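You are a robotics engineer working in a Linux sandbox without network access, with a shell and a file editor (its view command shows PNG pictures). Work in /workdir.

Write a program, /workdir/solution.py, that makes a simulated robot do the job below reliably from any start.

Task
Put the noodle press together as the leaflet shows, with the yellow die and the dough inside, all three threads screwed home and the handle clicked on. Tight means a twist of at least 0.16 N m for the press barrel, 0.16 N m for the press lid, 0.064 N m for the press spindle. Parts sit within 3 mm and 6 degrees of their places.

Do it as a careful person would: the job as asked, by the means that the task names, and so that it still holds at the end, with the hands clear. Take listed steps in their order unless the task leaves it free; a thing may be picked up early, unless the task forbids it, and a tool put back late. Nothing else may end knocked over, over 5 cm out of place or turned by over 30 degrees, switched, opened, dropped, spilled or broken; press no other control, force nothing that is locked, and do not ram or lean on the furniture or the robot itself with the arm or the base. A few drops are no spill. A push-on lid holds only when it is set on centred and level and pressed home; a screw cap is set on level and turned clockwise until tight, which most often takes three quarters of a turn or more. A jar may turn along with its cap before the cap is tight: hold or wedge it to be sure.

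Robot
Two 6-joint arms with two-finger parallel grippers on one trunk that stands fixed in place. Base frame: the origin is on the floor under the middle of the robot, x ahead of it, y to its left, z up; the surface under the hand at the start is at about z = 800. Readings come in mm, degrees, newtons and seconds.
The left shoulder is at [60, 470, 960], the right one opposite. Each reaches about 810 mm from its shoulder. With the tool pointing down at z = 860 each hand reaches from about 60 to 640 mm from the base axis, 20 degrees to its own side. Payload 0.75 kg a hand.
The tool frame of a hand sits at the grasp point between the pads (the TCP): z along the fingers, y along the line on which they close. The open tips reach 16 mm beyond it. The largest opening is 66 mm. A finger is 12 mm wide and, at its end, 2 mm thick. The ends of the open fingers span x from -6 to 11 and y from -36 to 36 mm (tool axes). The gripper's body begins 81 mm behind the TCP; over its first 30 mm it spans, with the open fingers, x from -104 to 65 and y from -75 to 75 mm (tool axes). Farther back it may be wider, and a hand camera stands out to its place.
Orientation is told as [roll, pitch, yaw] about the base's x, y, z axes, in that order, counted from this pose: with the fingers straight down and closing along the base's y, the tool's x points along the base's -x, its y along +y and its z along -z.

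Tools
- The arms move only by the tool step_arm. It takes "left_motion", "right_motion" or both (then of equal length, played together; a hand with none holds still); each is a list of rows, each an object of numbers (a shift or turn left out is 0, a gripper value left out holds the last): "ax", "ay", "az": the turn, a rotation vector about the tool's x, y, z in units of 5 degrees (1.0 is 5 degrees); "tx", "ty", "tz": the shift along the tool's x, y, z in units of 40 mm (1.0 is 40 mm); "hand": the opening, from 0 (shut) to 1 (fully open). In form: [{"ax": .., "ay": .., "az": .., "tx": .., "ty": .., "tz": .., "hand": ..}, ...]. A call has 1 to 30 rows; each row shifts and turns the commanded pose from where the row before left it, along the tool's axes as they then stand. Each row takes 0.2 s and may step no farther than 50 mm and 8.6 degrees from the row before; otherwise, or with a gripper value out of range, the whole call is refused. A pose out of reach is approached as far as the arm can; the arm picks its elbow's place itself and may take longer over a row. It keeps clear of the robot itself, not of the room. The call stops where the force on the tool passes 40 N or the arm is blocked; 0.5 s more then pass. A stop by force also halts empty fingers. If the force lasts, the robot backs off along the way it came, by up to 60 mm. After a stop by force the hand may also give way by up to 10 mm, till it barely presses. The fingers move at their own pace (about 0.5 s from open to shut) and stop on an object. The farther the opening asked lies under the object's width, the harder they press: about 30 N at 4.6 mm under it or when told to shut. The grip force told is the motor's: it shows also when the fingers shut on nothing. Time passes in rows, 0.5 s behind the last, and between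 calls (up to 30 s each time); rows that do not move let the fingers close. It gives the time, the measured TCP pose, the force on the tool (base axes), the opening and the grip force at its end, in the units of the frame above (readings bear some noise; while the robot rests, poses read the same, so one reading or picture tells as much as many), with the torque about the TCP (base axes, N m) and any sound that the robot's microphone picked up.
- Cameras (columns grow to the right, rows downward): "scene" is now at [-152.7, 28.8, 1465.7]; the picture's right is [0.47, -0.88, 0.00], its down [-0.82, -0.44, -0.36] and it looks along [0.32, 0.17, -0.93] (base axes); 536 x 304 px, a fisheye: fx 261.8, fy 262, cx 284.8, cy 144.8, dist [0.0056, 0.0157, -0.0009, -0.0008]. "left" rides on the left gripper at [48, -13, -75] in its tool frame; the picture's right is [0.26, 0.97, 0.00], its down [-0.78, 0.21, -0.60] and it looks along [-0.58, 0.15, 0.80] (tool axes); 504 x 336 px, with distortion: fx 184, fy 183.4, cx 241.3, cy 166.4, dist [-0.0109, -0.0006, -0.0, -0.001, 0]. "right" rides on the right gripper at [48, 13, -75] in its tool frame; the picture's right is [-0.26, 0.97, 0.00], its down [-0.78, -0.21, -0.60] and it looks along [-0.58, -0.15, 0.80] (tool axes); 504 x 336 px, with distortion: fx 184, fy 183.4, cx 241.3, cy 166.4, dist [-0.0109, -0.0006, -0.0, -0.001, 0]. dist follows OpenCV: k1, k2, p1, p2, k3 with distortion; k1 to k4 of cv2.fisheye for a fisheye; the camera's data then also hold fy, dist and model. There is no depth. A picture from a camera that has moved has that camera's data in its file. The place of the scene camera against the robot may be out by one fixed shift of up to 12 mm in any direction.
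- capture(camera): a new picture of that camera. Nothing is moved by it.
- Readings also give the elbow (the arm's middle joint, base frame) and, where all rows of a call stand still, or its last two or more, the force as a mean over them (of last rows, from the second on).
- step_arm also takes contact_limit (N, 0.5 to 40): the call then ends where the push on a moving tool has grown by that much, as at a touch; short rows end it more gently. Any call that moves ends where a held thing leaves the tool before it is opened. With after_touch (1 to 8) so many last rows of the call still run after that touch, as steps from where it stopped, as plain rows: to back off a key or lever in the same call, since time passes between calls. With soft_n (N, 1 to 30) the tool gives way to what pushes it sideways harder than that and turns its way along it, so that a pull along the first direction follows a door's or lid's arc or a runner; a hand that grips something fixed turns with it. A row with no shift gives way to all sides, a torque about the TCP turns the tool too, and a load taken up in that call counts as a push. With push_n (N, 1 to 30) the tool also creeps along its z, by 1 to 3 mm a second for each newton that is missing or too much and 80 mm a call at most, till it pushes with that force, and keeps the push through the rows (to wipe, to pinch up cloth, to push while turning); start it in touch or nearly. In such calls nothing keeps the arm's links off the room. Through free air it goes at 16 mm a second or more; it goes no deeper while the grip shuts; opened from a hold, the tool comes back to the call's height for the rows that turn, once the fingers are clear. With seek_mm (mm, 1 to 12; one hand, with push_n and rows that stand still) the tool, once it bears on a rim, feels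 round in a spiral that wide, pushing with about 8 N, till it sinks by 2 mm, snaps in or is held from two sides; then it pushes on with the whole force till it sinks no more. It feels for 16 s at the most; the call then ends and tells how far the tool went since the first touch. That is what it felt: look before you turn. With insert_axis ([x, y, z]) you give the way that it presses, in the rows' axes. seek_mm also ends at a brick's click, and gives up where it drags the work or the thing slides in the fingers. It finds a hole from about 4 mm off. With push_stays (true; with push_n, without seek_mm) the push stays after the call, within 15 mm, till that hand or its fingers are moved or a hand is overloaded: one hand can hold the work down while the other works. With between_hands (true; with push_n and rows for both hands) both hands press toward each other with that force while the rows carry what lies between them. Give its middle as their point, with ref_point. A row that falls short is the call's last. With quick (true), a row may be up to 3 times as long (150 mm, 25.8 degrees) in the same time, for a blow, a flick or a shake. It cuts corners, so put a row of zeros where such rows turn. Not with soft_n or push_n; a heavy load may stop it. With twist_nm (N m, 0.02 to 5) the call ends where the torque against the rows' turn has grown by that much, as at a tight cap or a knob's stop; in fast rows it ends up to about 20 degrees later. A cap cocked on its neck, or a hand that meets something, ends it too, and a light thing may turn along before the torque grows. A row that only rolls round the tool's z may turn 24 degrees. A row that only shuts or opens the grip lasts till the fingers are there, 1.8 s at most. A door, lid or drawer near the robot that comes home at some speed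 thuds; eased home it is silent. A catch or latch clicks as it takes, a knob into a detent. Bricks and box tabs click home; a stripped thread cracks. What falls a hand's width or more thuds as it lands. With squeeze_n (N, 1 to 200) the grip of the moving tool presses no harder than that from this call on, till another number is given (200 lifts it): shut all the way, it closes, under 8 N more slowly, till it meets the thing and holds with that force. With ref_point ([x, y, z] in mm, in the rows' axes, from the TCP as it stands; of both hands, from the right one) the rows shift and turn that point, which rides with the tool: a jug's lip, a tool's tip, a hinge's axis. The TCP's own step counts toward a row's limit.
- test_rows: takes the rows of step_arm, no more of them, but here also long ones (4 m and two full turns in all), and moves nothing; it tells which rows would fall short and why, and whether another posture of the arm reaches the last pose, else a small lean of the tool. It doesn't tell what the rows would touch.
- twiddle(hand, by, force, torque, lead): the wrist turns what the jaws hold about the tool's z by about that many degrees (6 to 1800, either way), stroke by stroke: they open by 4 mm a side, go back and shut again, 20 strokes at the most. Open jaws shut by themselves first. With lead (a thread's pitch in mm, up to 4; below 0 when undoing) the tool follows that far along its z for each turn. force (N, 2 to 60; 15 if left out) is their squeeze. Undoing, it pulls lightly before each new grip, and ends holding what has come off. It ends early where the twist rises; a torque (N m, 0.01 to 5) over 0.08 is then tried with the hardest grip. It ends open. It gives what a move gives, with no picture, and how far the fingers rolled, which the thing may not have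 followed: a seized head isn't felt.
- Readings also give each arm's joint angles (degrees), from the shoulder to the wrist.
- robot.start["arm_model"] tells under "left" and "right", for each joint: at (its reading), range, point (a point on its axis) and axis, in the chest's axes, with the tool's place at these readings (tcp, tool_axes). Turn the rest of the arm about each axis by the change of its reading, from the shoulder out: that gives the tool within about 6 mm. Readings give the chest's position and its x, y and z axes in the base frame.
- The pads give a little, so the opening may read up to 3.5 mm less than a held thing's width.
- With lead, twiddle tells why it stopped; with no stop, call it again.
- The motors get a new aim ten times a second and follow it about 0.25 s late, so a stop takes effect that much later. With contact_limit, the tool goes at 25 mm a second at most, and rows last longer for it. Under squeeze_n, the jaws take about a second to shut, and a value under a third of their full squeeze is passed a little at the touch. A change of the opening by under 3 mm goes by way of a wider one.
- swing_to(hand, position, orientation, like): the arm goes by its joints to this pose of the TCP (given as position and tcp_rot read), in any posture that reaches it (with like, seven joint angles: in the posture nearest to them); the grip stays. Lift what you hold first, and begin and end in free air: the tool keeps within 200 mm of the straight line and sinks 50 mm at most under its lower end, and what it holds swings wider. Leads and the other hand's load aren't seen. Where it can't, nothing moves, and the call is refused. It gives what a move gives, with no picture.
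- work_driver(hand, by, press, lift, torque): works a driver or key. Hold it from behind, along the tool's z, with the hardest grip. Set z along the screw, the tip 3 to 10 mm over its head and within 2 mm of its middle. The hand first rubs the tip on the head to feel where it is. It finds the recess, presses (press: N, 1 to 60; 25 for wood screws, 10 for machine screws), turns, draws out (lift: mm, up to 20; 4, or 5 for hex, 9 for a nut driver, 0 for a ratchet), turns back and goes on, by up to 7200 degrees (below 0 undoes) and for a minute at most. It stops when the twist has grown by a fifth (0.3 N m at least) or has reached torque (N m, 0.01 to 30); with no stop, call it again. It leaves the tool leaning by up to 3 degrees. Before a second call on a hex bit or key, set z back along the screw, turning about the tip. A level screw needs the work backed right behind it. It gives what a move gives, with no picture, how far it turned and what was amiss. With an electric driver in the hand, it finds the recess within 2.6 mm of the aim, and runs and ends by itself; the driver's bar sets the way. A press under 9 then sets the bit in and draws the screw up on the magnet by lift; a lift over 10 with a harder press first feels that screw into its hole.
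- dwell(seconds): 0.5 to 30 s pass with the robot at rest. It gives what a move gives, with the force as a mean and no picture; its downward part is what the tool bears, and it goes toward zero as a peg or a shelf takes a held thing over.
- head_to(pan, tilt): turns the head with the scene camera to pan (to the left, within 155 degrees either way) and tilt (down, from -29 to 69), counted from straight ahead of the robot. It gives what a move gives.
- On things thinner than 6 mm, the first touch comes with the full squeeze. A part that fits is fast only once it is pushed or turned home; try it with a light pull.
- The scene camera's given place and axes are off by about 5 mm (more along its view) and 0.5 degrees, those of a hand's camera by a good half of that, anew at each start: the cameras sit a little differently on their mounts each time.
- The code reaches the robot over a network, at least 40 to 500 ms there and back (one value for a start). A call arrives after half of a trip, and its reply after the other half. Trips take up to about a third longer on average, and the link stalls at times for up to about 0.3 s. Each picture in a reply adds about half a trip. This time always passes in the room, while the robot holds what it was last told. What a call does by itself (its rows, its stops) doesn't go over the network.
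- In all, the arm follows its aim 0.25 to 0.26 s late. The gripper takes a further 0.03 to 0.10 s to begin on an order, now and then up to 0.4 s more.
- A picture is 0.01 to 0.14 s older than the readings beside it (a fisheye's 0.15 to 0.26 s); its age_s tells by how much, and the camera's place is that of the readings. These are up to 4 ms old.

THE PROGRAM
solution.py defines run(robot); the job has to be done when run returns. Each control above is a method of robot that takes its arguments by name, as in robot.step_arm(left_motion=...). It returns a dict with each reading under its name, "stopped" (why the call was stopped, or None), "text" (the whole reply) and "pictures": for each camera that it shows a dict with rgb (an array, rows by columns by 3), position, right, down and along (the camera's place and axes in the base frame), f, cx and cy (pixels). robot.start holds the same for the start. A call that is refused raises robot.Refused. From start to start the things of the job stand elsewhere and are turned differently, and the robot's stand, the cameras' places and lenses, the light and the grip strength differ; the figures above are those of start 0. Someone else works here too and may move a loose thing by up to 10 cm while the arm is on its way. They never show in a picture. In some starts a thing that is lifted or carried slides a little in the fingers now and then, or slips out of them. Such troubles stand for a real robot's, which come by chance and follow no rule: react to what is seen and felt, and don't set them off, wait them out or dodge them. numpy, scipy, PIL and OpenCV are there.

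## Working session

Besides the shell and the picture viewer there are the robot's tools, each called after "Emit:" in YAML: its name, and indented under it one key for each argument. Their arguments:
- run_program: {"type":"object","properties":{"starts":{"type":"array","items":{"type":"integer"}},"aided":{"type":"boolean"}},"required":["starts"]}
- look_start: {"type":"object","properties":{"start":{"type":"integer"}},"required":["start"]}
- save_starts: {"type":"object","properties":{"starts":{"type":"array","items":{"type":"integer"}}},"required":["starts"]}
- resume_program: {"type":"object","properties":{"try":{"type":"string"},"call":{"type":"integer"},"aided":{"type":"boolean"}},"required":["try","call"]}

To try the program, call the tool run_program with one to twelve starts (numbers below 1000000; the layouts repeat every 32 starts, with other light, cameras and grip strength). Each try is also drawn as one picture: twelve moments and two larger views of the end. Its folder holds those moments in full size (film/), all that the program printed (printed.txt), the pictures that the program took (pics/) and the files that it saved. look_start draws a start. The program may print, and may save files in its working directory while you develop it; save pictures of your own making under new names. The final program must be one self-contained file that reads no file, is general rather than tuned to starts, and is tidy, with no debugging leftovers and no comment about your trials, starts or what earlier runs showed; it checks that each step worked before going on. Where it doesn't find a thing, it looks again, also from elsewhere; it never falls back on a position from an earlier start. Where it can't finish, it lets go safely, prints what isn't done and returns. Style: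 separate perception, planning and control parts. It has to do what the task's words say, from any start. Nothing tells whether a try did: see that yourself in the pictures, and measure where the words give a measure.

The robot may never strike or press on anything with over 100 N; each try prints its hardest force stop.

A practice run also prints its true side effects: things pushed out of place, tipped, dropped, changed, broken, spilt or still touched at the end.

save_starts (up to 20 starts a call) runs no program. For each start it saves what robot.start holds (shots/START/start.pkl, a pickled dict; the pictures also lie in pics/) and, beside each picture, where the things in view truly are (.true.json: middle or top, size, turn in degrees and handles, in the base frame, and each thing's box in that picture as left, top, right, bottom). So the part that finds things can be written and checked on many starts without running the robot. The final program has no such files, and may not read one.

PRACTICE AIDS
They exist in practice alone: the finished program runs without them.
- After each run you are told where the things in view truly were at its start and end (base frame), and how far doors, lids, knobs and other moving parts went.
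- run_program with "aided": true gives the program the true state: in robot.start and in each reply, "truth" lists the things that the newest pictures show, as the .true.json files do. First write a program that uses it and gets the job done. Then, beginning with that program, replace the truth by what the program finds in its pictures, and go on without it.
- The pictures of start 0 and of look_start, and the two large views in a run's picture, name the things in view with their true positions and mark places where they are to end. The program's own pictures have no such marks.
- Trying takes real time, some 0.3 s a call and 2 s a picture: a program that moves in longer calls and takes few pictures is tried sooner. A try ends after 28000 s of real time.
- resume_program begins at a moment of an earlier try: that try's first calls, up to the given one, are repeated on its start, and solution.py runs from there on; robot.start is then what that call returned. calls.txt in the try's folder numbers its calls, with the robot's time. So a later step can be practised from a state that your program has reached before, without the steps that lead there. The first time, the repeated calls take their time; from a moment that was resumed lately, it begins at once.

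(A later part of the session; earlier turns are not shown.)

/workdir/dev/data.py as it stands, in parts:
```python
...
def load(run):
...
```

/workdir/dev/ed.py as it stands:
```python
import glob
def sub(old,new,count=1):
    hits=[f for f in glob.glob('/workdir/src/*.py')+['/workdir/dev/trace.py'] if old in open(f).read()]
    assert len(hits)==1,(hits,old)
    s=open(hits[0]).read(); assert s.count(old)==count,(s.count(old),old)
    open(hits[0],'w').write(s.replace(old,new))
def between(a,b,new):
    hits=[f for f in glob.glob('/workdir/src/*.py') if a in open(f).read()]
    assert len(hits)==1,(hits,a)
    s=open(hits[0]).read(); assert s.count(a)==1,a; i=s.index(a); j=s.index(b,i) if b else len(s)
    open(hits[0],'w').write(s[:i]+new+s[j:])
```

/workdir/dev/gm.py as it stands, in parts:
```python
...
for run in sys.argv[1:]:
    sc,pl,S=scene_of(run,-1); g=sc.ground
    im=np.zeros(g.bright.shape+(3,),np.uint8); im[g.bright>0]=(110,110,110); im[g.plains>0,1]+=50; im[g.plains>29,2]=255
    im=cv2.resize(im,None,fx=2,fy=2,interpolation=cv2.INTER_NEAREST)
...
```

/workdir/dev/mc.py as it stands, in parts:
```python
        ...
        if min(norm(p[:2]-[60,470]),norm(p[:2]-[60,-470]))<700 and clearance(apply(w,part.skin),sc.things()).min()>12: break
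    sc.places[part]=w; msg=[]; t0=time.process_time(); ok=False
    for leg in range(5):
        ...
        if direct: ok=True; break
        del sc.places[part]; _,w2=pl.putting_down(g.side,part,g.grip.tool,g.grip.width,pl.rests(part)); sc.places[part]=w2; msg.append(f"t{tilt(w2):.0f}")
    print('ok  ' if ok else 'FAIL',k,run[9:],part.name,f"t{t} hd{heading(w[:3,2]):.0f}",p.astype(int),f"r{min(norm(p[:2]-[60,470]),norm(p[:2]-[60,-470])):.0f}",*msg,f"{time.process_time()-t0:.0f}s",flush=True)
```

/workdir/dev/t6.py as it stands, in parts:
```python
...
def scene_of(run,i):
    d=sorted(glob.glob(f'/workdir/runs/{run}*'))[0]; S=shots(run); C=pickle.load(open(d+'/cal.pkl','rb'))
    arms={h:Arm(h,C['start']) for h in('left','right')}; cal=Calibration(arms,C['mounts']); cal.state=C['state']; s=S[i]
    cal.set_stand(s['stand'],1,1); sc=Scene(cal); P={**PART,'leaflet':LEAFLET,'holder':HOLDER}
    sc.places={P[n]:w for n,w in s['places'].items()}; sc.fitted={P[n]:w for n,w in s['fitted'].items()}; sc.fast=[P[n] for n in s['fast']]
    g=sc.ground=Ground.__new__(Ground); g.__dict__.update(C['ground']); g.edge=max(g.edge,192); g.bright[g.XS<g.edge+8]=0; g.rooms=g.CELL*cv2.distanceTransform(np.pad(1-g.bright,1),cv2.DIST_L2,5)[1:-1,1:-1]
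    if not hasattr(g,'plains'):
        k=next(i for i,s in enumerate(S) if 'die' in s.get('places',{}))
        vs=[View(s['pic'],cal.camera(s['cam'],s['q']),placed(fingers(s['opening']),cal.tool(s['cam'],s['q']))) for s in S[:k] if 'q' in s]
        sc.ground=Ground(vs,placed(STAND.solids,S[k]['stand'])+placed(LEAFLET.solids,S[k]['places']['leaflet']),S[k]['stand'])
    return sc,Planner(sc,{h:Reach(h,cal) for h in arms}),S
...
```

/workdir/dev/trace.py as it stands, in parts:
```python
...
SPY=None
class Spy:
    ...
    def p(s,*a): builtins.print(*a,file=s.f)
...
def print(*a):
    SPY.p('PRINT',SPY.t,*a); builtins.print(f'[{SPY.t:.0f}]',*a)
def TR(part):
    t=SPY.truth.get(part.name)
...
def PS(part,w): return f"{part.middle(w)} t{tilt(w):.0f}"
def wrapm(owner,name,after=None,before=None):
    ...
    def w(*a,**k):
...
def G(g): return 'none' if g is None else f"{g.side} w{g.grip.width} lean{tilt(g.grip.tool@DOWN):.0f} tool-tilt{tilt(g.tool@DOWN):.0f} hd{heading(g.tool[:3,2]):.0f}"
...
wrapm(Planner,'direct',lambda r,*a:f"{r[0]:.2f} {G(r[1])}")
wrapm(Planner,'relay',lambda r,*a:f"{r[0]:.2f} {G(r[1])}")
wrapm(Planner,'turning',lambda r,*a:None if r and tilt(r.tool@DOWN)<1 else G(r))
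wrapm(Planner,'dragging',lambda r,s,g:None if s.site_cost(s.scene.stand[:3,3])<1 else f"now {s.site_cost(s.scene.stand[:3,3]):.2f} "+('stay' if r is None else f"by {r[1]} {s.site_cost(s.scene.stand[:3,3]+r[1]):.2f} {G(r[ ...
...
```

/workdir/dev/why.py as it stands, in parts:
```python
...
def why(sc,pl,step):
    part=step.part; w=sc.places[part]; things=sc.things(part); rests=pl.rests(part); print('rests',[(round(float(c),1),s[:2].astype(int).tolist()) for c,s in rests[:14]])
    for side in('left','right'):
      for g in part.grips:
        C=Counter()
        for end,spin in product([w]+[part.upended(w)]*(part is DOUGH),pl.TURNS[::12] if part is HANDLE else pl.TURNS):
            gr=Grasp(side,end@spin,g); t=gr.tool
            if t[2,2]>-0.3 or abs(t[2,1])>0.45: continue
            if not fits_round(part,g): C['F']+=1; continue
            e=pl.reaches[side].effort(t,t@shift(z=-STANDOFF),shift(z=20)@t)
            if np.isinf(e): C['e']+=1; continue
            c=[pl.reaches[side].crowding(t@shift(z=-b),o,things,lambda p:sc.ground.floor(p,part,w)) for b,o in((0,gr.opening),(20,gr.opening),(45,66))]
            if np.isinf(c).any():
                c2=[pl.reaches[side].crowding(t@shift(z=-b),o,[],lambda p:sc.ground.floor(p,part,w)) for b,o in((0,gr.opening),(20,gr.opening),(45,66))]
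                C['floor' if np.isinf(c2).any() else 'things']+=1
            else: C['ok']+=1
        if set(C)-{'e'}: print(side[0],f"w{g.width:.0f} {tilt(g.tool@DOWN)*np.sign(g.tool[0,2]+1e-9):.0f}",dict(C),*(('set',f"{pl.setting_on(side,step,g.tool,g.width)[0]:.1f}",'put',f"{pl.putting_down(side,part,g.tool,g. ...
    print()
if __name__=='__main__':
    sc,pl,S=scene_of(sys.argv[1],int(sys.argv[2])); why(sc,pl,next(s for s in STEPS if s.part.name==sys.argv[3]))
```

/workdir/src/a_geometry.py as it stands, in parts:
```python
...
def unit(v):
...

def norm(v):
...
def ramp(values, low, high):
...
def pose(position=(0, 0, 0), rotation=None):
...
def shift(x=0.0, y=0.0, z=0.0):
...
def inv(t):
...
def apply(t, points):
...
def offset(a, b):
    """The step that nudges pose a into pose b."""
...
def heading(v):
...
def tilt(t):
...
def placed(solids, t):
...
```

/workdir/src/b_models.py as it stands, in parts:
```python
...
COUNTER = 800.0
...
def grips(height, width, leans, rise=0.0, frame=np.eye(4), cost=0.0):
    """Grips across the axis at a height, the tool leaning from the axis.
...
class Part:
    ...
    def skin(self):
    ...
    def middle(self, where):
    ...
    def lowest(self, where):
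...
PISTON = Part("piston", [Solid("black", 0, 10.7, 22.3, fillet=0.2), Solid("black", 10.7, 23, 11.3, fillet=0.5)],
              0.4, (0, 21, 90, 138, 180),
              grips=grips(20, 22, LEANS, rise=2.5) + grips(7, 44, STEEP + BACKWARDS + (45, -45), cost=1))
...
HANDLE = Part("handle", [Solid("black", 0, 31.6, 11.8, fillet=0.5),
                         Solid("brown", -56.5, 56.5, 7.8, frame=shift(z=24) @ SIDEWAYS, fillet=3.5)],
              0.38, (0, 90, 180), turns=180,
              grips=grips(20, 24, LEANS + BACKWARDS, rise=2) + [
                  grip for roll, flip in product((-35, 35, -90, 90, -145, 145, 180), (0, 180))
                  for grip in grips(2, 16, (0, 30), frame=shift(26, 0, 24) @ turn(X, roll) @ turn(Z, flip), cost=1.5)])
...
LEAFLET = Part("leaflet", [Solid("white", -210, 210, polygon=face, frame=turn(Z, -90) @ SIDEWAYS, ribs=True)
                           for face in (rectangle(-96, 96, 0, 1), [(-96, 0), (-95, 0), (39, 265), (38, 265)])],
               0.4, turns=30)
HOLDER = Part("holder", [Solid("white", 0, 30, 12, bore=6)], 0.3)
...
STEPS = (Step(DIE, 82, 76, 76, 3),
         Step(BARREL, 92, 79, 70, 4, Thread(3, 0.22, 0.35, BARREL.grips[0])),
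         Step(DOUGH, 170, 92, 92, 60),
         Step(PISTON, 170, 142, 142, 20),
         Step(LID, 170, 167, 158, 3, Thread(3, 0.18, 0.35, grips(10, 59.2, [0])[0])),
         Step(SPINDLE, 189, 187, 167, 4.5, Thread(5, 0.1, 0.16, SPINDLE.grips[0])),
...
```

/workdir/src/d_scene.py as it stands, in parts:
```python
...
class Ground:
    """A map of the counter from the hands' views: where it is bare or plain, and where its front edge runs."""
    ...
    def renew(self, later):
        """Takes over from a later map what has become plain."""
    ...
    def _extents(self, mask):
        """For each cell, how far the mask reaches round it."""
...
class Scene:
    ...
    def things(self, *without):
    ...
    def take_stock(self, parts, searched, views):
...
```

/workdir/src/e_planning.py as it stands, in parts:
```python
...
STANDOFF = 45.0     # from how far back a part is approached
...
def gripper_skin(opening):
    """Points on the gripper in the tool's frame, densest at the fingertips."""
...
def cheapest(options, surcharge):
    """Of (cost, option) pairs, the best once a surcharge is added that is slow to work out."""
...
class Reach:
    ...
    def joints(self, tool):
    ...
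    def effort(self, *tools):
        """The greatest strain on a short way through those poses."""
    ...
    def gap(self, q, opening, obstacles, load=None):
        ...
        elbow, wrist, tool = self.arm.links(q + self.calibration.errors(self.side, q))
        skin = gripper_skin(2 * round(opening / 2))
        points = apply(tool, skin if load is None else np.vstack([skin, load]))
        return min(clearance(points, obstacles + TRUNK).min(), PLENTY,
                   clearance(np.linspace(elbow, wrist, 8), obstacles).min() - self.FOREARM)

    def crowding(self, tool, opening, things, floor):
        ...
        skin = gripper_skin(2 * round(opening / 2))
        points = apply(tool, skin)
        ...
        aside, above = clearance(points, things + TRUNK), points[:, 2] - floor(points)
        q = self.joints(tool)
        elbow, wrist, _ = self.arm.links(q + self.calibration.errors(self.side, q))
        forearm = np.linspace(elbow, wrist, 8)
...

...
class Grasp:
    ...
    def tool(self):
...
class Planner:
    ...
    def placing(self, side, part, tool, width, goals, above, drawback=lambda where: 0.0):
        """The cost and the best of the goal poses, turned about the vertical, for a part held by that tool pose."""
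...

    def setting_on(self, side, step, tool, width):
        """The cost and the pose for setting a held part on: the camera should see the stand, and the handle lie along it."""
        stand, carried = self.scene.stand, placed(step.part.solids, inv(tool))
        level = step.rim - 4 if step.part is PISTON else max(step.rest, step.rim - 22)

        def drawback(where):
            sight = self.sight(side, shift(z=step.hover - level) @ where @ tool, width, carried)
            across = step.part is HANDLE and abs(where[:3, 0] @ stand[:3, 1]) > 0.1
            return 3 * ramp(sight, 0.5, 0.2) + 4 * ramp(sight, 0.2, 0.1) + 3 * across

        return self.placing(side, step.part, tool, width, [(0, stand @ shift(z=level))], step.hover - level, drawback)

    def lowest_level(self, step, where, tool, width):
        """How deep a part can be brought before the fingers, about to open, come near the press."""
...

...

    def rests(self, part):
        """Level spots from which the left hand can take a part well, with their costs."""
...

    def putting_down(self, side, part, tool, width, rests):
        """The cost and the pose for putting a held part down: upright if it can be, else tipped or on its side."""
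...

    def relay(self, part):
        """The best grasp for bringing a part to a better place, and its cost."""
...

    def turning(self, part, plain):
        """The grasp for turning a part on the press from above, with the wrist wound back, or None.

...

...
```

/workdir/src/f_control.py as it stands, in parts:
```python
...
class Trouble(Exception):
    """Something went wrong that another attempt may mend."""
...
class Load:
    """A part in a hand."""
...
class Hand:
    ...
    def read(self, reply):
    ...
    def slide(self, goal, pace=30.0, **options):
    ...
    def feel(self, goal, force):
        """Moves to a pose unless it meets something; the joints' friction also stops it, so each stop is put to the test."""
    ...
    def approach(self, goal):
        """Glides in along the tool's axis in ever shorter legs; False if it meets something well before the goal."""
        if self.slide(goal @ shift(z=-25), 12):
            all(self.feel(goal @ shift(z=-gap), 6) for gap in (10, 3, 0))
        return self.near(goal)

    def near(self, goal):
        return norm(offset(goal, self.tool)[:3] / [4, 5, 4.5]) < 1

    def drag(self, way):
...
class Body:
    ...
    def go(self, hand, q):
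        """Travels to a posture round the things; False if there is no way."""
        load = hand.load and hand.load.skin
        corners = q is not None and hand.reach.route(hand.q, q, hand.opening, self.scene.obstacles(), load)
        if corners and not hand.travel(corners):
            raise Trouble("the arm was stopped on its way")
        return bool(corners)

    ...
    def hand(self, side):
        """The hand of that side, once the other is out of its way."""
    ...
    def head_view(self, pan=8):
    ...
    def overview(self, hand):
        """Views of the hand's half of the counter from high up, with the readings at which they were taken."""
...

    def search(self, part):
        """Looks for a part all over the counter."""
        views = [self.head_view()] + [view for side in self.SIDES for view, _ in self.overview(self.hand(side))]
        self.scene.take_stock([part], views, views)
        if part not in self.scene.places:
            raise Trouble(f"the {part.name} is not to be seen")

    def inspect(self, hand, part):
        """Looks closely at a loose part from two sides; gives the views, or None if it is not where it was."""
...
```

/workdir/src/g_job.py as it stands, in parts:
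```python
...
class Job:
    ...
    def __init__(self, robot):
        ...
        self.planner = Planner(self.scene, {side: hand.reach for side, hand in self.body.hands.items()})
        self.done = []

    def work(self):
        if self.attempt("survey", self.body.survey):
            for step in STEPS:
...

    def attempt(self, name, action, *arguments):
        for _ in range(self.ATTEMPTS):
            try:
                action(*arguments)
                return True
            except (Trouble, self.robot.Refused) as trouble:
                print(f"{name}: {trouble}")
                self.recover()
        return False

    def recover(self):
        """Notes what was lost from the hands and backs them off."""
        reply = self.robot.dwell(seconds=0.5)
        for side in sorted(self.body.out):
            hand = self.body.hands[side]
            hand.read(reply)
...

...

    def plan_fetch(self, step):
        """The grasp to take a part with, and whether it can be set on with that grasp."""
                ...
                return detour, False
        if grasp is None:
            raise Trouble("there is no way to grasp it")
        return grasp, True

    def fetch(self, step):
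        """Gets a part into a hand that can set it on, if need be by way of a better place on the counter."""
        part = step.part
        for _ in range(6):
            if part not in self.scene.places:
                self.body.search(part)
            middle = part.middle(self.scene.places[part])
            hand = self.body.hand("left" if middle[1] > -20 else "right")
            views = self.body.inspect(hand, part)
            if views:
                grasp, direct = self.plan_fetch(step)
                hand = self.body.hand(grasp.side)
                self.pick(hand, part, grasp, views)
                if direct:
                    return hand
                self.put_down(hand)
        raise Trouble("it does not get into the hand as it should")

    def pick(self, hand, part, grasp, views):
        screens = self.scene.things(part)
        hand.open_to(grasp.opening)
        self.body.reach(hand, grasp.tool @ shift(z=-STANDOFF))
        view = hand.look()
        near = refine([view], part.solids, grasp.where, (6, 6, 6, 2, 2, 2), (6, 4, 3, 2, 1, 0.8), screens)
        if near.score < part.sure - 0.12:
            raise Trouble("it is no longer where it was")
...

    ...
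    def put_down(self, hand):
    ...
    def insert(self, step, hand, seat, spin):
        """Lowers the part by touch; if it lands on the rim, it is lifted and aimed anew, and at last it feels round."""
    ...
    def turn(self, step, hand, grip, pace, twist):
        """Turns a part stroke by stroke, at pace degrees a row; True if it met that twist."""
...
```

```bash
cd /workdir; cat > /tmp/e3.py <<'E'
import sys; sys.path.insert(0,'/workdir/dev')
from ed import *
between('''    def search(self, part):''','''        if part not in self.scene.places:
            raise Trouble(f"the {part.name} is not to be seen")''','''    def search(self, part):
        """Looks for a part all over the counter, and brings the map up to date."""
        views = [self.head_view()] + [view for side in self.SIDES for view, _ in self.overview(self.hand(side))]
        self.scene.take_stock([part], views, views)
        self.scene.ground.renew(Ground(views[1:], self.scene.things(), self.scene.stand))
''')
sub('''        if grasp is None:
            raise Trouble("there is no way to grasp it")''','''        if grasp is None:
            self.body.search(step.part)
            raise Trouble("there is no way to grasp it")''')
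sub('''        if self.slide(goal @ shift(z=-25), 12):
            all(self.feel(goal @ shift(z=-gap), 6) for gap in (10, 3, 0))
        return self.near(goal)

    def near(self, goal):
        return norm(offset(goal, self.tool)[:3] / [4, 5, 4.5]) < 1
''','''        free = self.slide(goal @ shift(z=-25), 12)
        for gap in (10, 3, 0):
            free = free and self.feel(goal @ shift(z=-gap), 6)
        return norm(offset(goal, self.tool)[:3] / [4, 5, 4.5]) < 1
''')
s=open('/workdir/dev/t6.py').read()
s=s.replace("; g.rooms=g.CELL*cv2.distanceTransform(np.pad(1-g.bright,1),cv2.DIST_L2,5)[1:-1,1:-1]","; g.__dict__.pop('rooms',0)\n    if hasattr(g,'plains'): g.plain=g.plains>0").replace("if not hasattr(g,'plains')","if not hasattr(g,'plain')")
open('/workdir/dev/t6.py','w').write(s)
s=open('/workdir/dev/gm.py').read()
s=s.replace("g=sc.ground\n","g=sc.ground; g.plains=g._extents(g.plain)\n").replace(">29",">22")
open('/workdir/dev/gm.py','w').write(s)
E
python3 /tmp/e3.py; grep -n "\.near(" src/*.py; sed -i 's/>0.45: continue/>0.72: continue/' dev/why.py; cat dev/build.py; head -20 dev/lib.py | cut -c1-150; python3 dev/build.py; cd dev; export OMP_NUM_THREADS=1; time python3 why.py 026_start14 -1 handle
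```

```text
"""build.py [final]: writes solution.py; without 'final' the tracing tail is added"""
import glob,sys
s=''.join(open(f).read() for f in sorted(glob.glob('/workdir/src/*.py')))
if 'final' not in sys.argv: s+='\n\n'+open('/workdir/dev/trace.py').read()
open('/workdir/solution.py','w').write(s); print(len(s.splitlines()),'lines')
"""loads the sources as one namespace + dev tools"""
import glob,pickle,sys,time,os
for _f in sorted(glob.glob('/workdir/src/*.py')): exec(compile(open(_f).read(),_f,'exec'))
np.set_printoptions(precision=2,suppress=True,linewidth=170)
SHAPES={p.name:p.solids for p in PARTS}; SHAPES['stand']=STAND.solids; PART={p.name:p for p in PARTS}
NAMES={'noodle press stand':'stand','yellow noodle die':'die','dough log':'dough','press piston':'piston','press barrel':'barrel','press lid':'lid','p
def draw(view,line,im=None,sc=2,col=(0,255,0)):
    if im is None: im=cv2.resize(view.rgb,None,fx=sc,fy=sc,interpolation=cv2.INTER_CUBIC)
    if line is not None:
        for (u,v),k in zip(line.uv,line.outside): cv2.circle(im,(int((u+.5)*sc*16-8),int((v+.5)*sc*16-8)),9,col if k<0 else (0,200,255),-1,cv2.LINE_AA
    return im
def tile(ims,cols,path='/workdir/dev/m.png'):
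    h=max(i.shape[0] for i in ims);w=max(i.shape[1] for i in ims)
    W=np.zeros((h*((len(ims)+cols-1)//cols),w*cols,3),np.uint8)
    for k,im in enumerate(ims): W[(k//cols)*h:(k//cols)*h+im.shape[0],(k%cols)*w:(k%cols)*w+im.shape[1]]=im
    cv2.imwrite(path,W[...,::-1])
class Spy:
    """logs every call to log.txt and keeps the truth"""
    def __init__(s,robot):
        s._r=robot; s.start=robot.start; s.Refused=robot.Refused; s.f=open('log.txt','w',buffering=1); s.n=0; s.truth={}; s._note(robot.start); s.shot
2441 lines
rests [(0.3, [480, 284]), (0.4, [456, 332]), (0.5, [492, 368]), (0.7, [456, 488]), (0.8, [456, 536]), (0.9, [516, 320]), (0.9, [456, 584]), (0.9, [516, 248]), (1.0, [456, 632]), (1.0, [408, 332]), (1.1, [492, 668]), (1.2, [456, 704]), (1.2, [504, 716]), (1.3, [552, 728])]
r w24 0 {'ok': 2} set inf put inf | r w24 15 {'ok': 2} set inf put inf | r w24 30 {'ok': 2} set inf put inf | r w24 40 {'ok': 2} set inf put inf | r w24 50 {'ok': 2} set inf put inf | r w24 60 {'ok': 1, 'floor': 1} set 10.3 put inf | r w24 -15 {'ok': 2} set inf put inf | r w24 -30 {'ok': 2} set inf put inf | r w24 -45 {'ok': 2} set inf put inf | r w16 35 {'ok': 2} set inf put inf | r w16 45 {'ok': 2} set inf put inf | r w16 35 {'ok': 2} set inf put inf | r w16 -45 {'e': 1, 'ok': 1} set inf put inf | r w16 35 {'ok': 2} set inf put inf | r w16 45 {'ok': 2} set inf put inf | r w16 35 {'ok': 2} set inf put inf | r w16 -45 {'ok': 2} set inf put inf | 
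real	0m3.495s
user	0m3.251s
sys	0m0.168s
```

```bash
cd /workdir; cat > /tmp/e4.py <<'E'
import sys; sys.path.insert(0,'/workdir/dev')
from ed import *
between('''    def plan_fetch(self, step):''','''    def pick(self, hand''','''    def fetch(self, step):
        """Gets a part into a hand that can set it on, if need be by way of a better place on the counter."""
        part, searched = step.part, False
        for _ in range(7):
            if part not in self.scene.places:
                self.body.search(part)
            hand = self.body.hand("left" if part.middle(self.scene.places[part])[1] > -20 else "right")
            views = self.body.inspect(hand, part)
            if not views:
                continue
            cost, grasp, direct = self.planner.fetching(step)
            if cost > 7 and not searched:
                self.body.search(part)
                searched = True
            elif grasp is None:
                raise Trouble("there is no way to grasp it")
            else:
                hand = self.body.hand(grasp.side)
                self.pick(hand, part, grasp, views)
                if direct:
                    return hand
                self.put_down(hand)
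        raise Trouble("it does not get into the hand as it should")

''')
sub('''    def turning(self, part, plain):''','''    def fetching(self, step):
        """The cost, the grasp to take a part with, and whether it is set on with that grasp or put down first."""
        cost, grasp = self.direct(step)
        if cost > 3.5:
            first_leg, detour = self.relay(step.part)
            if first_leg + 2 < cost:
                return first_leg + 2, detour, False
        return cost, grasp, True

    def turning(self, part, plain):''')
E
python3 /tmp/e4.py; python3 dev/build.py; cd dev; export OMP_NUM_THREADS=1; (timeout 500 python3 mc.py 1 125 > mc2a.txt &  timeout 500 python3 mc.py 2 125 > mc2b.txt; wait); cat mc2a.txt mc2b.txt | wc -l; grep -h FAIL mc2?.txt | cut -c1-110
```

```text
2444 lines
136
FAIL 23 17 handle t0 hd0 [615 355 810] r567 NONE 3s
FAIL 26 17 handle t90 hd-160 [558 207 800] r563 NONE 3s
FAIL 31 9 spindle t84 hd115 [ 225 -198  800] r318 NONE 6s
FAIL 44 13 piston t138 hd-149 [606  64 800] r681 NONE 2s
FAIL 62 6 handle t0 hd0 [ 575 -165  800] r599 R2.2r15 t0 R2.0r15 t0 R2.0r15 t0 R2.0r15 t0 R2.0r15 t0 30s
FAIL 66 9 die t180 hd61 [398 484 800] r339 NONE 4s
FAIL 71 13 handle t90 hd43 [516 -31 810] r633 NONE 2s
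FAIL 72 13 handle t90 hd104 [504 -69 810] r598 NONE 2s
FAIL 77 3 handle t0 hd0 [ 519 -208  800] r529 R1.5r0 t0 R1.5r0 t0 R1.5r0 t0 R1.5r0 t0 R1.5r0 t0 34s
FAIL 7 13 spindle t84 hd98 [494 -51 800] r604 NONE 4s
FAIL 12 3 piston t138 hd-113 [465 108 800] r543 NONE 3s
FAIL 17 17 spindle t84 hd69 [ 214 -236  810] r280 NONE 4s
FAIL 20 12 handle t0 hd0 [ 556 -328  810] r516 R1.7r0 t0 R0.3l0 t0 R0.3l0 t0 R0.3l0 t0 R0.3l0 t0 33s
FAIL 29 3 spindle t84 hd-66 [ 257 -190  810] r343 NONE 4s
FAIL 31 6 handle t0 hd0 [ 532 -149  800] r571 R2.9r15 t0 R2.0r15 t0 R2.0r15 t0 R2.0r15 t0 R2.0r15 t0 35s
FAIL 33 3 handle t0 hd0 [403 -35 800] r554 R1.6r0 t0 R1.5r0 t0 R1.5r0 t0 R1.5r0 t0 R1.5r0 t0 44s
FAIL 38 9 die t0 hd0 [311 130 810] r422 NONE 8sTraceback (most recent call last):
  File "/workdir/dev/mc.py", line 19, in <module>
    c,g=pl.direct(step); direct=True
        ~~~~~~~~~^^^^^^
  File "/workdir/src/e_planning.py", line 299, in direct
    return self.grasp(step.part,
           ~~~~~~~~~~^^^^^^^^^^^
                      lambda side, grip: self.setting_on(side, step, grip.tool, grip.width)[0] + 0.7 * (side == "right"))
                      ^^^^^^^^^^^^^^^^^^^^^^^^^^^^^^^^^^^^^^^^^^^^^^^^^^^^^^^^^^^^^^^^^^^^^^^^^^^^^^^^^^^^^^^^^^^^^^^^^^^
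  File "/workdir/src/e_planning.py", line 239, in grasp
    return cheapest(options, surcharge)
  File "/workdir/src/e_planning.py", line 43, in cheapest
    best = min(best, (cost + surcharge(option), option), key=lambda pair: pair[0])
                             ~~~~~~~~~^^^^^^^^
  File "/workdir/src/e_planning.py", line 234, in surcharge
    cost = max(cost, self.reaches[grasp.side].crowding(
                     ~~~~~~~~~~~~~~~~~~~~~~~~~~~~~~~~~^
        grasp.tool @ shift(z=-back), min(grasp.opening + wider, MAX_OPENING), things,
        ^^^^^^^^^^^^^^^^^^^^^^^^^^^^^^^^^^^^^^^^^^^^^^^^^^^^^^^^^^^^^^^^^^^^^^^^^^^^^
        lambda points: self.scene.ground.floor(points, part, where)) - excused)
        ^^^^^^^^^^^^^^^^^^^^^^^^^^^^^^^^^^^^^^^^^^^^^^^^^^^^^^^^^^^^
  File "/workdir/src/e_planning.py", line 90, in crowding
    elbow, wrist, _ = self.arm.links(q + self.calibration.errors(self.side, q))
                                         ~~~~~~~~~~~~~~~~~~~~~~~^^^^^^^^^^^^^^
  File "/workdir/src/c_vision.py", line 424, in errors
    return own[:6] + np.concatenate([[0], own[6:8] * self.arms[side].loads(q), [0, 0, 0]])
                                                     ~~~~~~~~~~~~~~~~~~~~~^^^
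  File "/workdir/src/b_models.py", line 236, in loads
    elbow, wrist, tool = self.links(q)
                         ~~~~~~~~~~^^^
  File "/workdir/src/b_models.py", line 204, in links
    base = rot(Z * self.mirror * q[0])
                                 ~^^^
TypeError: 'NoneType' object is not subscriptable
```

```bash
cd /workdir; cat > /tmp/e5.py <<'E'
import sys; sys.path.insert(0,'/workdir/dev')
from ed import *
sub('''        skin = gripper_skin(2 * round(opening / 2))
        points = apply(tool, skin)
        needed''','''        skin, q = gripper_skin(2 * round(opening / 2)), self.joints(tool)
        if q is None:
            return np.inf
        points = apply(tool, skin)
        needed''')
sub('''        q = self.joints(tool)
        elbow, wrist, _ =''','''        elbow, wrist, _ =''')
between('''    def setting_on(self, side, step, tool, width):''','''    def lowest_level''','''    def setting_on(self, side, step, tool, width):
        """The cost and the pose for setting a held part on: the camera should see the stand, and the handle lie along it."""
        stand, carried = self.scene.stand, placed(step.part.solids, inv(tool))
        level = step.rim - 4 if step.part is PISTON else max(step.rest, step.rim - 22)

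        def drawback(where):
            sight = self.sight(side, shift(z=step.hover - level) @ where @ tool, width, carried)
            across = step.part is HANDLE and abs(where[:3, 0] @ stand[:3, 1]) > 0.1
            return 3 * ramp(sight, 0.5, 0.2) + 4 * ramp(sight, 0.2, 0.1) + 3 * across + 0.7 * (side == "right")

        return self.placing(side, step.part, tool, width, [(0, stand @ shift(z=level))], step.hover - level, drawback)

''')
between('''        return self.grasp(step.part,
''','''    def rests(self''','''        return self.grasp(step.part, lambda side, grip: self.setting_on(side, step, grip.tool, grip.width)[0])

''')
between('''    def putting_down(self''','''    def turning(self''','''    def onward(self, step):
        """A function that tells roughly what it costs to take a part from where it is put down and set it on."""
        part = step.part
        ways = [(grip.cost + self.setting_on(side, step, grip.tool, grip.width)[0], (reach, grip))
                for (side, reach), grip in product(self.reaches.items(), part.grips[:5])]
        roundabout = min(12, *(cost for cost, _ in ways)) + 6

        @lru_cache(maxsize=None)
        def taking(x, y, bearing):
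            seats = [shift(x, y, COUNTER) @ turn(Z, bearing) @ spin for spin in self.TURNS[::12 if part is HANDLE else 2]]
            return cheapest(ways, lambda way: 0.6 * min(way[0].effort(seat @ way[1].tool, seat @ way[1].tool @ shift(z=-STANDOFF))
                                                        for seat in seats))[0]

        def cost(where):
            bearing = 15 * round(heading(where[:3, 0]) / 15) % 180 * (part is HANDLE)
            return min(roundabout, taking(*np.round(part.middle(where)[:2]), bearing) if tilt(where) < 60 else np.inf)

        return cost

    def putting_down(self, side, part, tool, width, rests, onward):
        """The cost and the pose for putting a held part down: upright if it can be, else tipped or on its side."""
        across = unit(tool[:3, 1] * [1, 1, 0])
        spans = [norm(spot - self.reaches[side].arm.shoulder) for _, spot in rests]
        rests = sorted([(cost + 2 * ramp(span, 600, 760), spot) for (cost, spot), span in zip(rests, spans) if span < 760],
                       key=lambda rest: rest[0])
        tipping = np.degrees(np.arctan2(np.hypot(*part.skin[part.skin[:, 2] < 1, :2].T).max(), part.height / 2))
        goals = []
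        for angle in (0, 15, -15, 30, -30, 45, -45, 90, -90, 135, -135, 180):
            posture = turn(across, angle) @ shift(z=-part.height / 2)
            posture = shift(z=-part.lowest(posture)) @ posture
            cost = abs(angle) / 12 if abs(angle) < tipping - 8 else 0 if abs(angle) == 90 else 9
            if -0.3 > (posture @ tool)[2, 2]:
                goals += [(cost + more, pose(spot) @ posture) for more, spot in rests[:14 if angle == 0 else 4]]
        return self.placing(side, part, tool, width, goals, 30, onward)

    def relay(self, step):
        """The best grasp for bringing a part to a better place, and the cost of the whole way."""
        rests, onward = self.rests(step.part), self.onward(step)
        return self.grasp(step.part, lambda side, grip: self.putting_down(side, step.part, grip.tool, grip.width, rests, onward)[0])

    def fetching(self, step):
        """The cost, the grasp to take a part with, and whether it is set on with that grasp or put down first."""
        cost, grasp = self.direct(step)
        if cost > 3.5:
            roundabout, detour = self.relay(step)
            if roundabout + 1 < cost:
                return roundabout + 1, detour, False
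        return cost, grasp, True

    def resting_place(self, side, load):
        """Where to put a held part down; failing a better place, where it was picked up."""
        step = next(step for step in STEPS if step.part is load.part)
        _, where = self.putting_down(side, load.part, inv(load.pose), load.width, self.rests(load.part), self.onward(step))
        return load.origin if where is None else where

''')
sub('''        load = hand.load
        _, where = self.planner.putting_down(hand.side, load.part, inv(load.pose), load.width, self.planner.rests(load.part))
        where = load.origin if where is None else where
''','''        load = hand.load
        where = self.planner.resting_place(hand.side, load)
''')
sub('if cost > 7 and not searched','if cost > 9 and not searched')
s=open('/workdir/dev/mc.py').read()
s=s.replace('''        c,g=pl.direct(step); direct=True
        if c>3.5:
            c2,g2=pl.relay(part)
            if c2+2<c: c,g,direct=c2,g2,False
''','''        c,g,direct=pl.fetching(step)
''').replace("_,w2=pl.putting_down(g.side,part,g.grip.tool,g.grip.width,pl.rests(part));","w2=pl.resting_place(g.side,Load(part,inv(g.grip.tool),g.grip.width,None));")
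s=s.replace("    sc.places[part]=w; msg","    if len(sys.argv)>3 and str(k) not in sys.argv[3:]: continue\n    sc.places[part]=w; msg")
s=s.replace("msg.append(f\"t{tilt(w2):.0f}\")","msg.append(f\"t{tilt(w2):.0f}@{w2[0,3]:.0f},{w2[1,3]:.0f}\")\n        if tilt(w2)<60: sc.places[part]=pose(np.r_[part.middle(w2)[:2],part.lowest(w2)])@turn(Z,heading(w2[:3,0]))")
open('/workdir/dev/mc.py','w').write(s)
s=open('/workdir/dev/why.py').read()
s=s.replace("g.width,rests)","g.width,rests,pl.onward(step))")
open('/workdir/dev/why.py','w').write(s)
E
python3 /tmp/e5.py; python3 dev/build.py; cd dev; export OMP_NUM_THREADS=1; (timeout 500 python3 mc.py 1 125 62 77 23 26 31 44 71 > mc2a.txt &  timeout 500 python3 mc.py 2 125 20 31 33 7 12 17 29 38 > mc2b.txt; wait); cat mc2a.txt mc2b.txt
```

```text
2468 lines
FAIL 23 17 handle t0 hd0 [615 355 810] r567 NONE 5s
FAIL 26 17 handle t90 hd-160 [558 207 800] r563 NONE 4s
FAIL 31 9 spindle t84 hd115 [ 225 -198  800] r318 NONE 7s
FAIL 44 13 piston t138 hd-149 [606  64 800] r681 NONE 4s
ok   62 6 handle t0 hd0 [ 575 -165  800] r599 R6.4r30 t0@456,-4 D3.0l15 25s
FAIL 71 13 handle t90 hd43 [516 -31 810] r633 NONE 4s
ok   77 3 handle t0 hd0 [ 519 -208  800] r529 R5.5r30 t0@252,152 D2.2l0 38s
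FAIL 7 13 spindle t84 hd98 [494 -51 800] r604 NONE 5s
FAIL 12 3 piston t138 hd-113 [465 108 800] r543 NONE 4s
FAIL 17 17 spindle t84 hd69 [ 214 -236  810] r280 NONE 6s
ok   20 12 handle t0 hd0 [ 556 -328  810] r516 R10.7r0 t0@336,8 D3.8l-30 137s
FAIL 29 3 spindle t84 hd-66 [ 257 -190  810] r343 NONE 6s
ok   31 6 handle t0 hd0 [ 532 -149  800] r571 R7.0r-30 t0@456,-4 D3.0l15 30s
ok   33 3 handle t0 hd0 [403 -35 800] r554 R5.4r30 t0@252,152 D2.2l0 44s
FAIL 38 9 die t0 hd0 [311 130 810] r422 NONE 10s
```

```bash
cd /workdir; cat > /tmp/e6.py <<'E'
import sys; sys.path.insert(0,'/workdir/dev')
from ed import *
sub('''        """A function that tells roughly what it costs to take a part from where it is put down and set it on."""''',
'''        """What it costs at best to take a part from where it is put down and set it on, and a function for what a pose adds."""''')
sub('''        roundabout = min(12, *(cost for cost, _ in ways)) + 6
''','''        least = min(12, *(cost for cost, _ in ways))
''')
between('''        def cost(where):
            bearing = 15''','''    def putting_down''','''        def more(where):
            bearing = 15 * round(heading(where[:3, 0]) / 15) % 180 * (part is HANDLE)
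            return min(6, taking(*np.round(part.middle(where)[:2]), bearing) - least) if tilt(where) < 60 else 6

        return least, more

''')
sub('''        rests, onward = self.rests(step.part), self.onward(step)
        return self.grasp(step.part, lambda side, grip: self.putting_down(side, step.part, grip.tool, grip.width, rests, onward)[0])
''','''        part, rests, (least, more) = step.part, self.rests(step.part), self.onward(step)
        cost, grasp = self.grasp(part, lambda side, grip: self.putting_down(side, part, grip.tool, grip.width, rests, more)[0])
        return cost + least, grasp
''')
sub('self.rests(load.part), self.onward(step))','self.rests(load.part), self.onward(step)[1])')
sub('def putting_down(self, side, part, tool, width, rests, onward)','def putting_down(self, side, part, tool, width, rests, drawback)')
sub('goals, 30, onward)','goals, 30, drawback)')
s=open('/workdir/dev/why.py').read()
s=s.replace("pl.onward(step))","more)").replace("rests=pl.rests(part);","rests=pl.rests(part); more=pl.onward(step)[1];")
s=s.replace("if __name__=='__main__':\n","""if __name__=='__main__' and sys.argv[1]=='mc':
  for k in sys.argv[2:]:
    run,i,name,places=pickle.load(open(f'/tmp/mc_{k}.pkl','rb')); sc,pl,S=scene_of(run,i); P={**PART,'leaflet':LEAFLET,'holder':HOLDER}
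    step=next(s for s in STEPS if s.part.name==name); before=STEPS[:STEPS.index(step)]
    sc.fitted={s.part:shift(z=s.home) for s in before}; sc.fast=[s.part for s in before if s.thread]; sc.places={P[n]:w for n,w in places.items()}
    print('==',k,name,sc.places[step.part][:3,3],'axis',sc.places[step.part][:3,2],'stand',sc.stand[:2,3],'near',[n for n,w in places.items() if norm(w[:2,3]-places[name][:2,3])<130]); why(sc,pl,step)
elif __name__=='__main__':
""").replace("print('rests',[(round(float(c),1),s[:2].astype(int).tolist()) for c,s in rests[:14]])","print(len(rests),'rests')")
open('/workdir/dev/why.py','w').write(s)
E
python3 /tmp/e6.py; cd dev; export OMP_NUM_THREADS=1; python3 why.py mc 1_31 2_17 2_29 2_7 2_38 1_23 2_12 | sed "s/'//g; s/[{}:]//g" | cut -c1-900
```

```text
== 1_31 spindle [ 245.45 -240.13  805.72] axis [-0.43  0.9   0.1 ] stand [338.12 114.78] near [handle, spindle]
39 rests
l w26 15 floor 4, e 1 | l w26 30 e 4, floor 3 | l w26 40 floor 7 | l w26 50 floor 7 | l w26 60 e 3, floor 4 | l w26 -15 floor 5 | l w26 -30 e 3, floor 4 | l w26 -45 floor 7 | l w26 -60 e 2, floor 5 | r w26 15 floor 5 | r w26 30 floor 7 | r w26 40 floor 7 | r w26 50 floor 7 | r w26 60 floor 7 | r w26 -15 floor 4, e 1 | r w26 -30 floor 6, e 1 | r w26 -45 floor 6, e 1 | r w26 75 floor 7 | r w26 90 floor 7 | r w26 -60 floor 7 | r w26 -90 floor 7 | r w26 110 floor 7 | r w26 125 floor 6, e 1 | r w26 140 floor 6, e 1 | r w26 -115 floor 7 | r w26 -135 floor 6, e 1 | 
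== 2_17 spindle [ 198.06 -279.06  815.72] axis [0.36 0.93 0.1 ] stand [287.74  55.26] near [spindle]
32 rests
l w26 15 floor 3, e 2 | l w26 30 e 4, floor 3 | l w26 40 e 4, floor 3 | l w26 50 e 5, floor 2 | l w26 60 e 6, floor 1 | l w26 -15 floor 3, e 2 | l w26 -30 floor 3, e 4 | l w26 -45 e 5, floor 2 | l w26 75 floor 1, e 6 | l w26 -60 floor 2, e 5 | r w26 30 floor 6, e 1 | r w26 40 floor 7 | r w26 50 floor 7 | r w26 60 floor 7 | r w26 -30 floor 5, e 2 | r w26 -45 floor 6, e 1 | r w26 75 floor 7 | r w26 90 floor 7 | r w26 -60 floor 6, e 1 | r w26 -90 floor 7 | r w26 110 floor 7 | r w26 125 floor 6, e 1 | r w26 140 e 5, floor 2 | r w26 -115 e 4, floor 3 | r w26 -135 floor 4, e 3 | 
== 2_29 spindle [ 239.25 -148.2   815.72] axis [ 0.4  -0.91  0.1 ] stand [367.04 129.85] near [spindle]
31 rests
l w26 125 floor 5, e 2 | l w26 140 floor 6, e 1 | l w26 -135 e 1, floor 6 | r w26 15 floor 5 | r w26 30 floor 6, e 1 | r w26 40 floor 6, e 1 | r w26 50 floor 6, e 1 | r w26 60 floor 6, e 1 | r w26 -15 floor 4, e 1 | r w26 -30 floor 6, e 1 | r w26 -45 floor 6, e 1 | r w26 75 floor 6, e 1 | r w26 90 floor 5, e 2 | r w26 -60 floor 6, e 1 | r w26 -90 floor 6, e 1 | r w26 110 floor 6, e 1 | r w26 125 floor 6, e 1 | r w26 140 e 2, floor 5 | r w26 -115 floor 7 | r w26 -135 e 1, floor 6 | 
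== 2_7 spindle [501.09 -96.42 805.72] axis [-0.14  0.98  0.1 ] stand [341.76 192.93] near [spindle]
32 rests
l w26 15 floor 5 | l w26 30 floor 7 | l w26 40 floor 6, e 1 | l w26 50 e 3, floor 4 | l w26 60 floor 4, e 3 | l w26 -15 floor 5 | l w26 -30 floor 7 | l w26 -45 floor 5, e 2 | l w26 75 e 6, floor 1 | l w26 -60 floor 4, e 3 | r w26 60 floor 1, e 6 | r w26 75 floor 2, e 5 | r w26 90 floor 3, e 4 | r w26 -60 floor 1, e 6 | r w26 -90 e 5, floor 2 | r w26 110 floor 4, e 3 | r w26 125 floor 5, e 2 | r w26 140 floor 5, e 2 | r w26 -115 floor 4, e 3 | r w26 -135 floor 5, e 2 | 
== 2_38 die [311.37 130.56 810.  ] axis [0. 0. 1.] stand [338.12 114.78] near [die]
32 rests
l w44 0 things 24 | l w44 15 things 22, e 2 | l w44 30 things 22, e 2 | l w44 40 things 20, e 4 | l w44 50 things 17, e 7 | l w44 60 floor 17, e 7 | l w44 -15 things 24 | l w44 -30 things 24 | l w44 -45 things 6, e 4, floor 14 | l w44 -60 floor 16, e 8 | r w44 30 e 17, things 7 | r w44 40 e 16, things 8 | r w44 50 e 16, things 8 | r w44 60 e 16, floor 8 | r w44 -30 things 6, e 18 | r w44 -45 things 6, e 16, floor 2 | r w44 -60 floor 8, e 16 | 
== 1_23 handle [615.19 355.56 810.  ] axis [0. 0. 1.] stand [287.74  55.26] near [handle]
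33 rests
l w24 0 things 2 | l w24 15 e 1, things 1 | l w24 30 e 1, things 1 | l w24 40 e 1, things 1 | l w24 50 e 1, things 1 | l w24 60 e 1, floor 1 | l w24 -15 things 1, e 1 | l w24 -30 things 1, e 1 | l w24 -45 things 1, e 1 | l w16 35 e 1, floor 1 | l w16 45 e 1, floor 1 | l w16 35 e 1, floor 1 | l w16 -45 e 1, floor 1 | l w16 35 floor 1, e 1 | l w16 45 floor 1, e 1 | l w16 35 floor 1, e 1 | l w16 -45 floor 1, e 1 | 
== 2_12 piston [468.02 116.   824.28] axis [-0.26 -0.62 -0.74] stand [367.04 129.85] near [spindle, piston]
25 rests
l w44 75 e 4, floor 1 | l w44 90 e 6, floor 3 | l w44 -90 e 6, things 1, floor 2 | l w44 110 e 6, floor 4, things 1 | l w44 125 floor 6, e 6, things 1 | l w44 140 floor 9, e 7, things 1 | l w44 -115 e 6, floor 6, things 1 | l w44 -135 e 6, floor 8, things 1 | r w44 75 e 2, floor 3 | r w44 90 e 5, floor 4 | r w44 -90 e 5, floor 3, things 1 | 
```

```bash
cd /workdir; cat > /tmp/e7.py <<'E'
import sys; sys.path.insert(0,'/workdir/dev')
from ed import *
between('''    def attempt(self, name''','''    def recover(self):''','''    def attempt(self, name, action, *arguments):
        """Tries an action till it works; whatever goes wrong, the hands back off before anything else is done."""
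        for _ in range(self.ATTEMPTS):
            try:
                if self.troubled:
                    self.troubled = False
                    self.recover()
                action(*arguments)
                return True
            except Exception as trouble:
                print(f"{name}: {trouble}")
                self.troubled = True
        return False

''')
sub('''        self.done = []

    def work''','''        self.done = []
        self.troubled = False

    def work''')
sub('''    SPY.p('PRINT',SPY.t,*a); builtins.print(f'[{SPY.t:.0f}]',*a)''','''    SPY.p('PRINT',SPY.t,*a); builtins.print(f'[{SPY.t:.0f}]',*a)
    if sys.exc_info()[0] not in (None,Trouble): SPY.p(traceback.format_exc()); builtins.print('EXC',sys.exc_info()[0])''')
sub("wrapm(Planner,'relay',lambda r,*a:f\"{r[0]:.2f} {G(r[1])}\")","wrapm(Planner,'relay',lambda r,*a:f\"{r[0]:.2f} {G(r[1])}\")\nwrapm(Planner,'resting_place',lambda r,p,s,l:PS(l.part,r))")
E
python3 /tmp/e7.py; python3 dev/build.py; python3 -c "import solution"
```

```text
2476 lines
```

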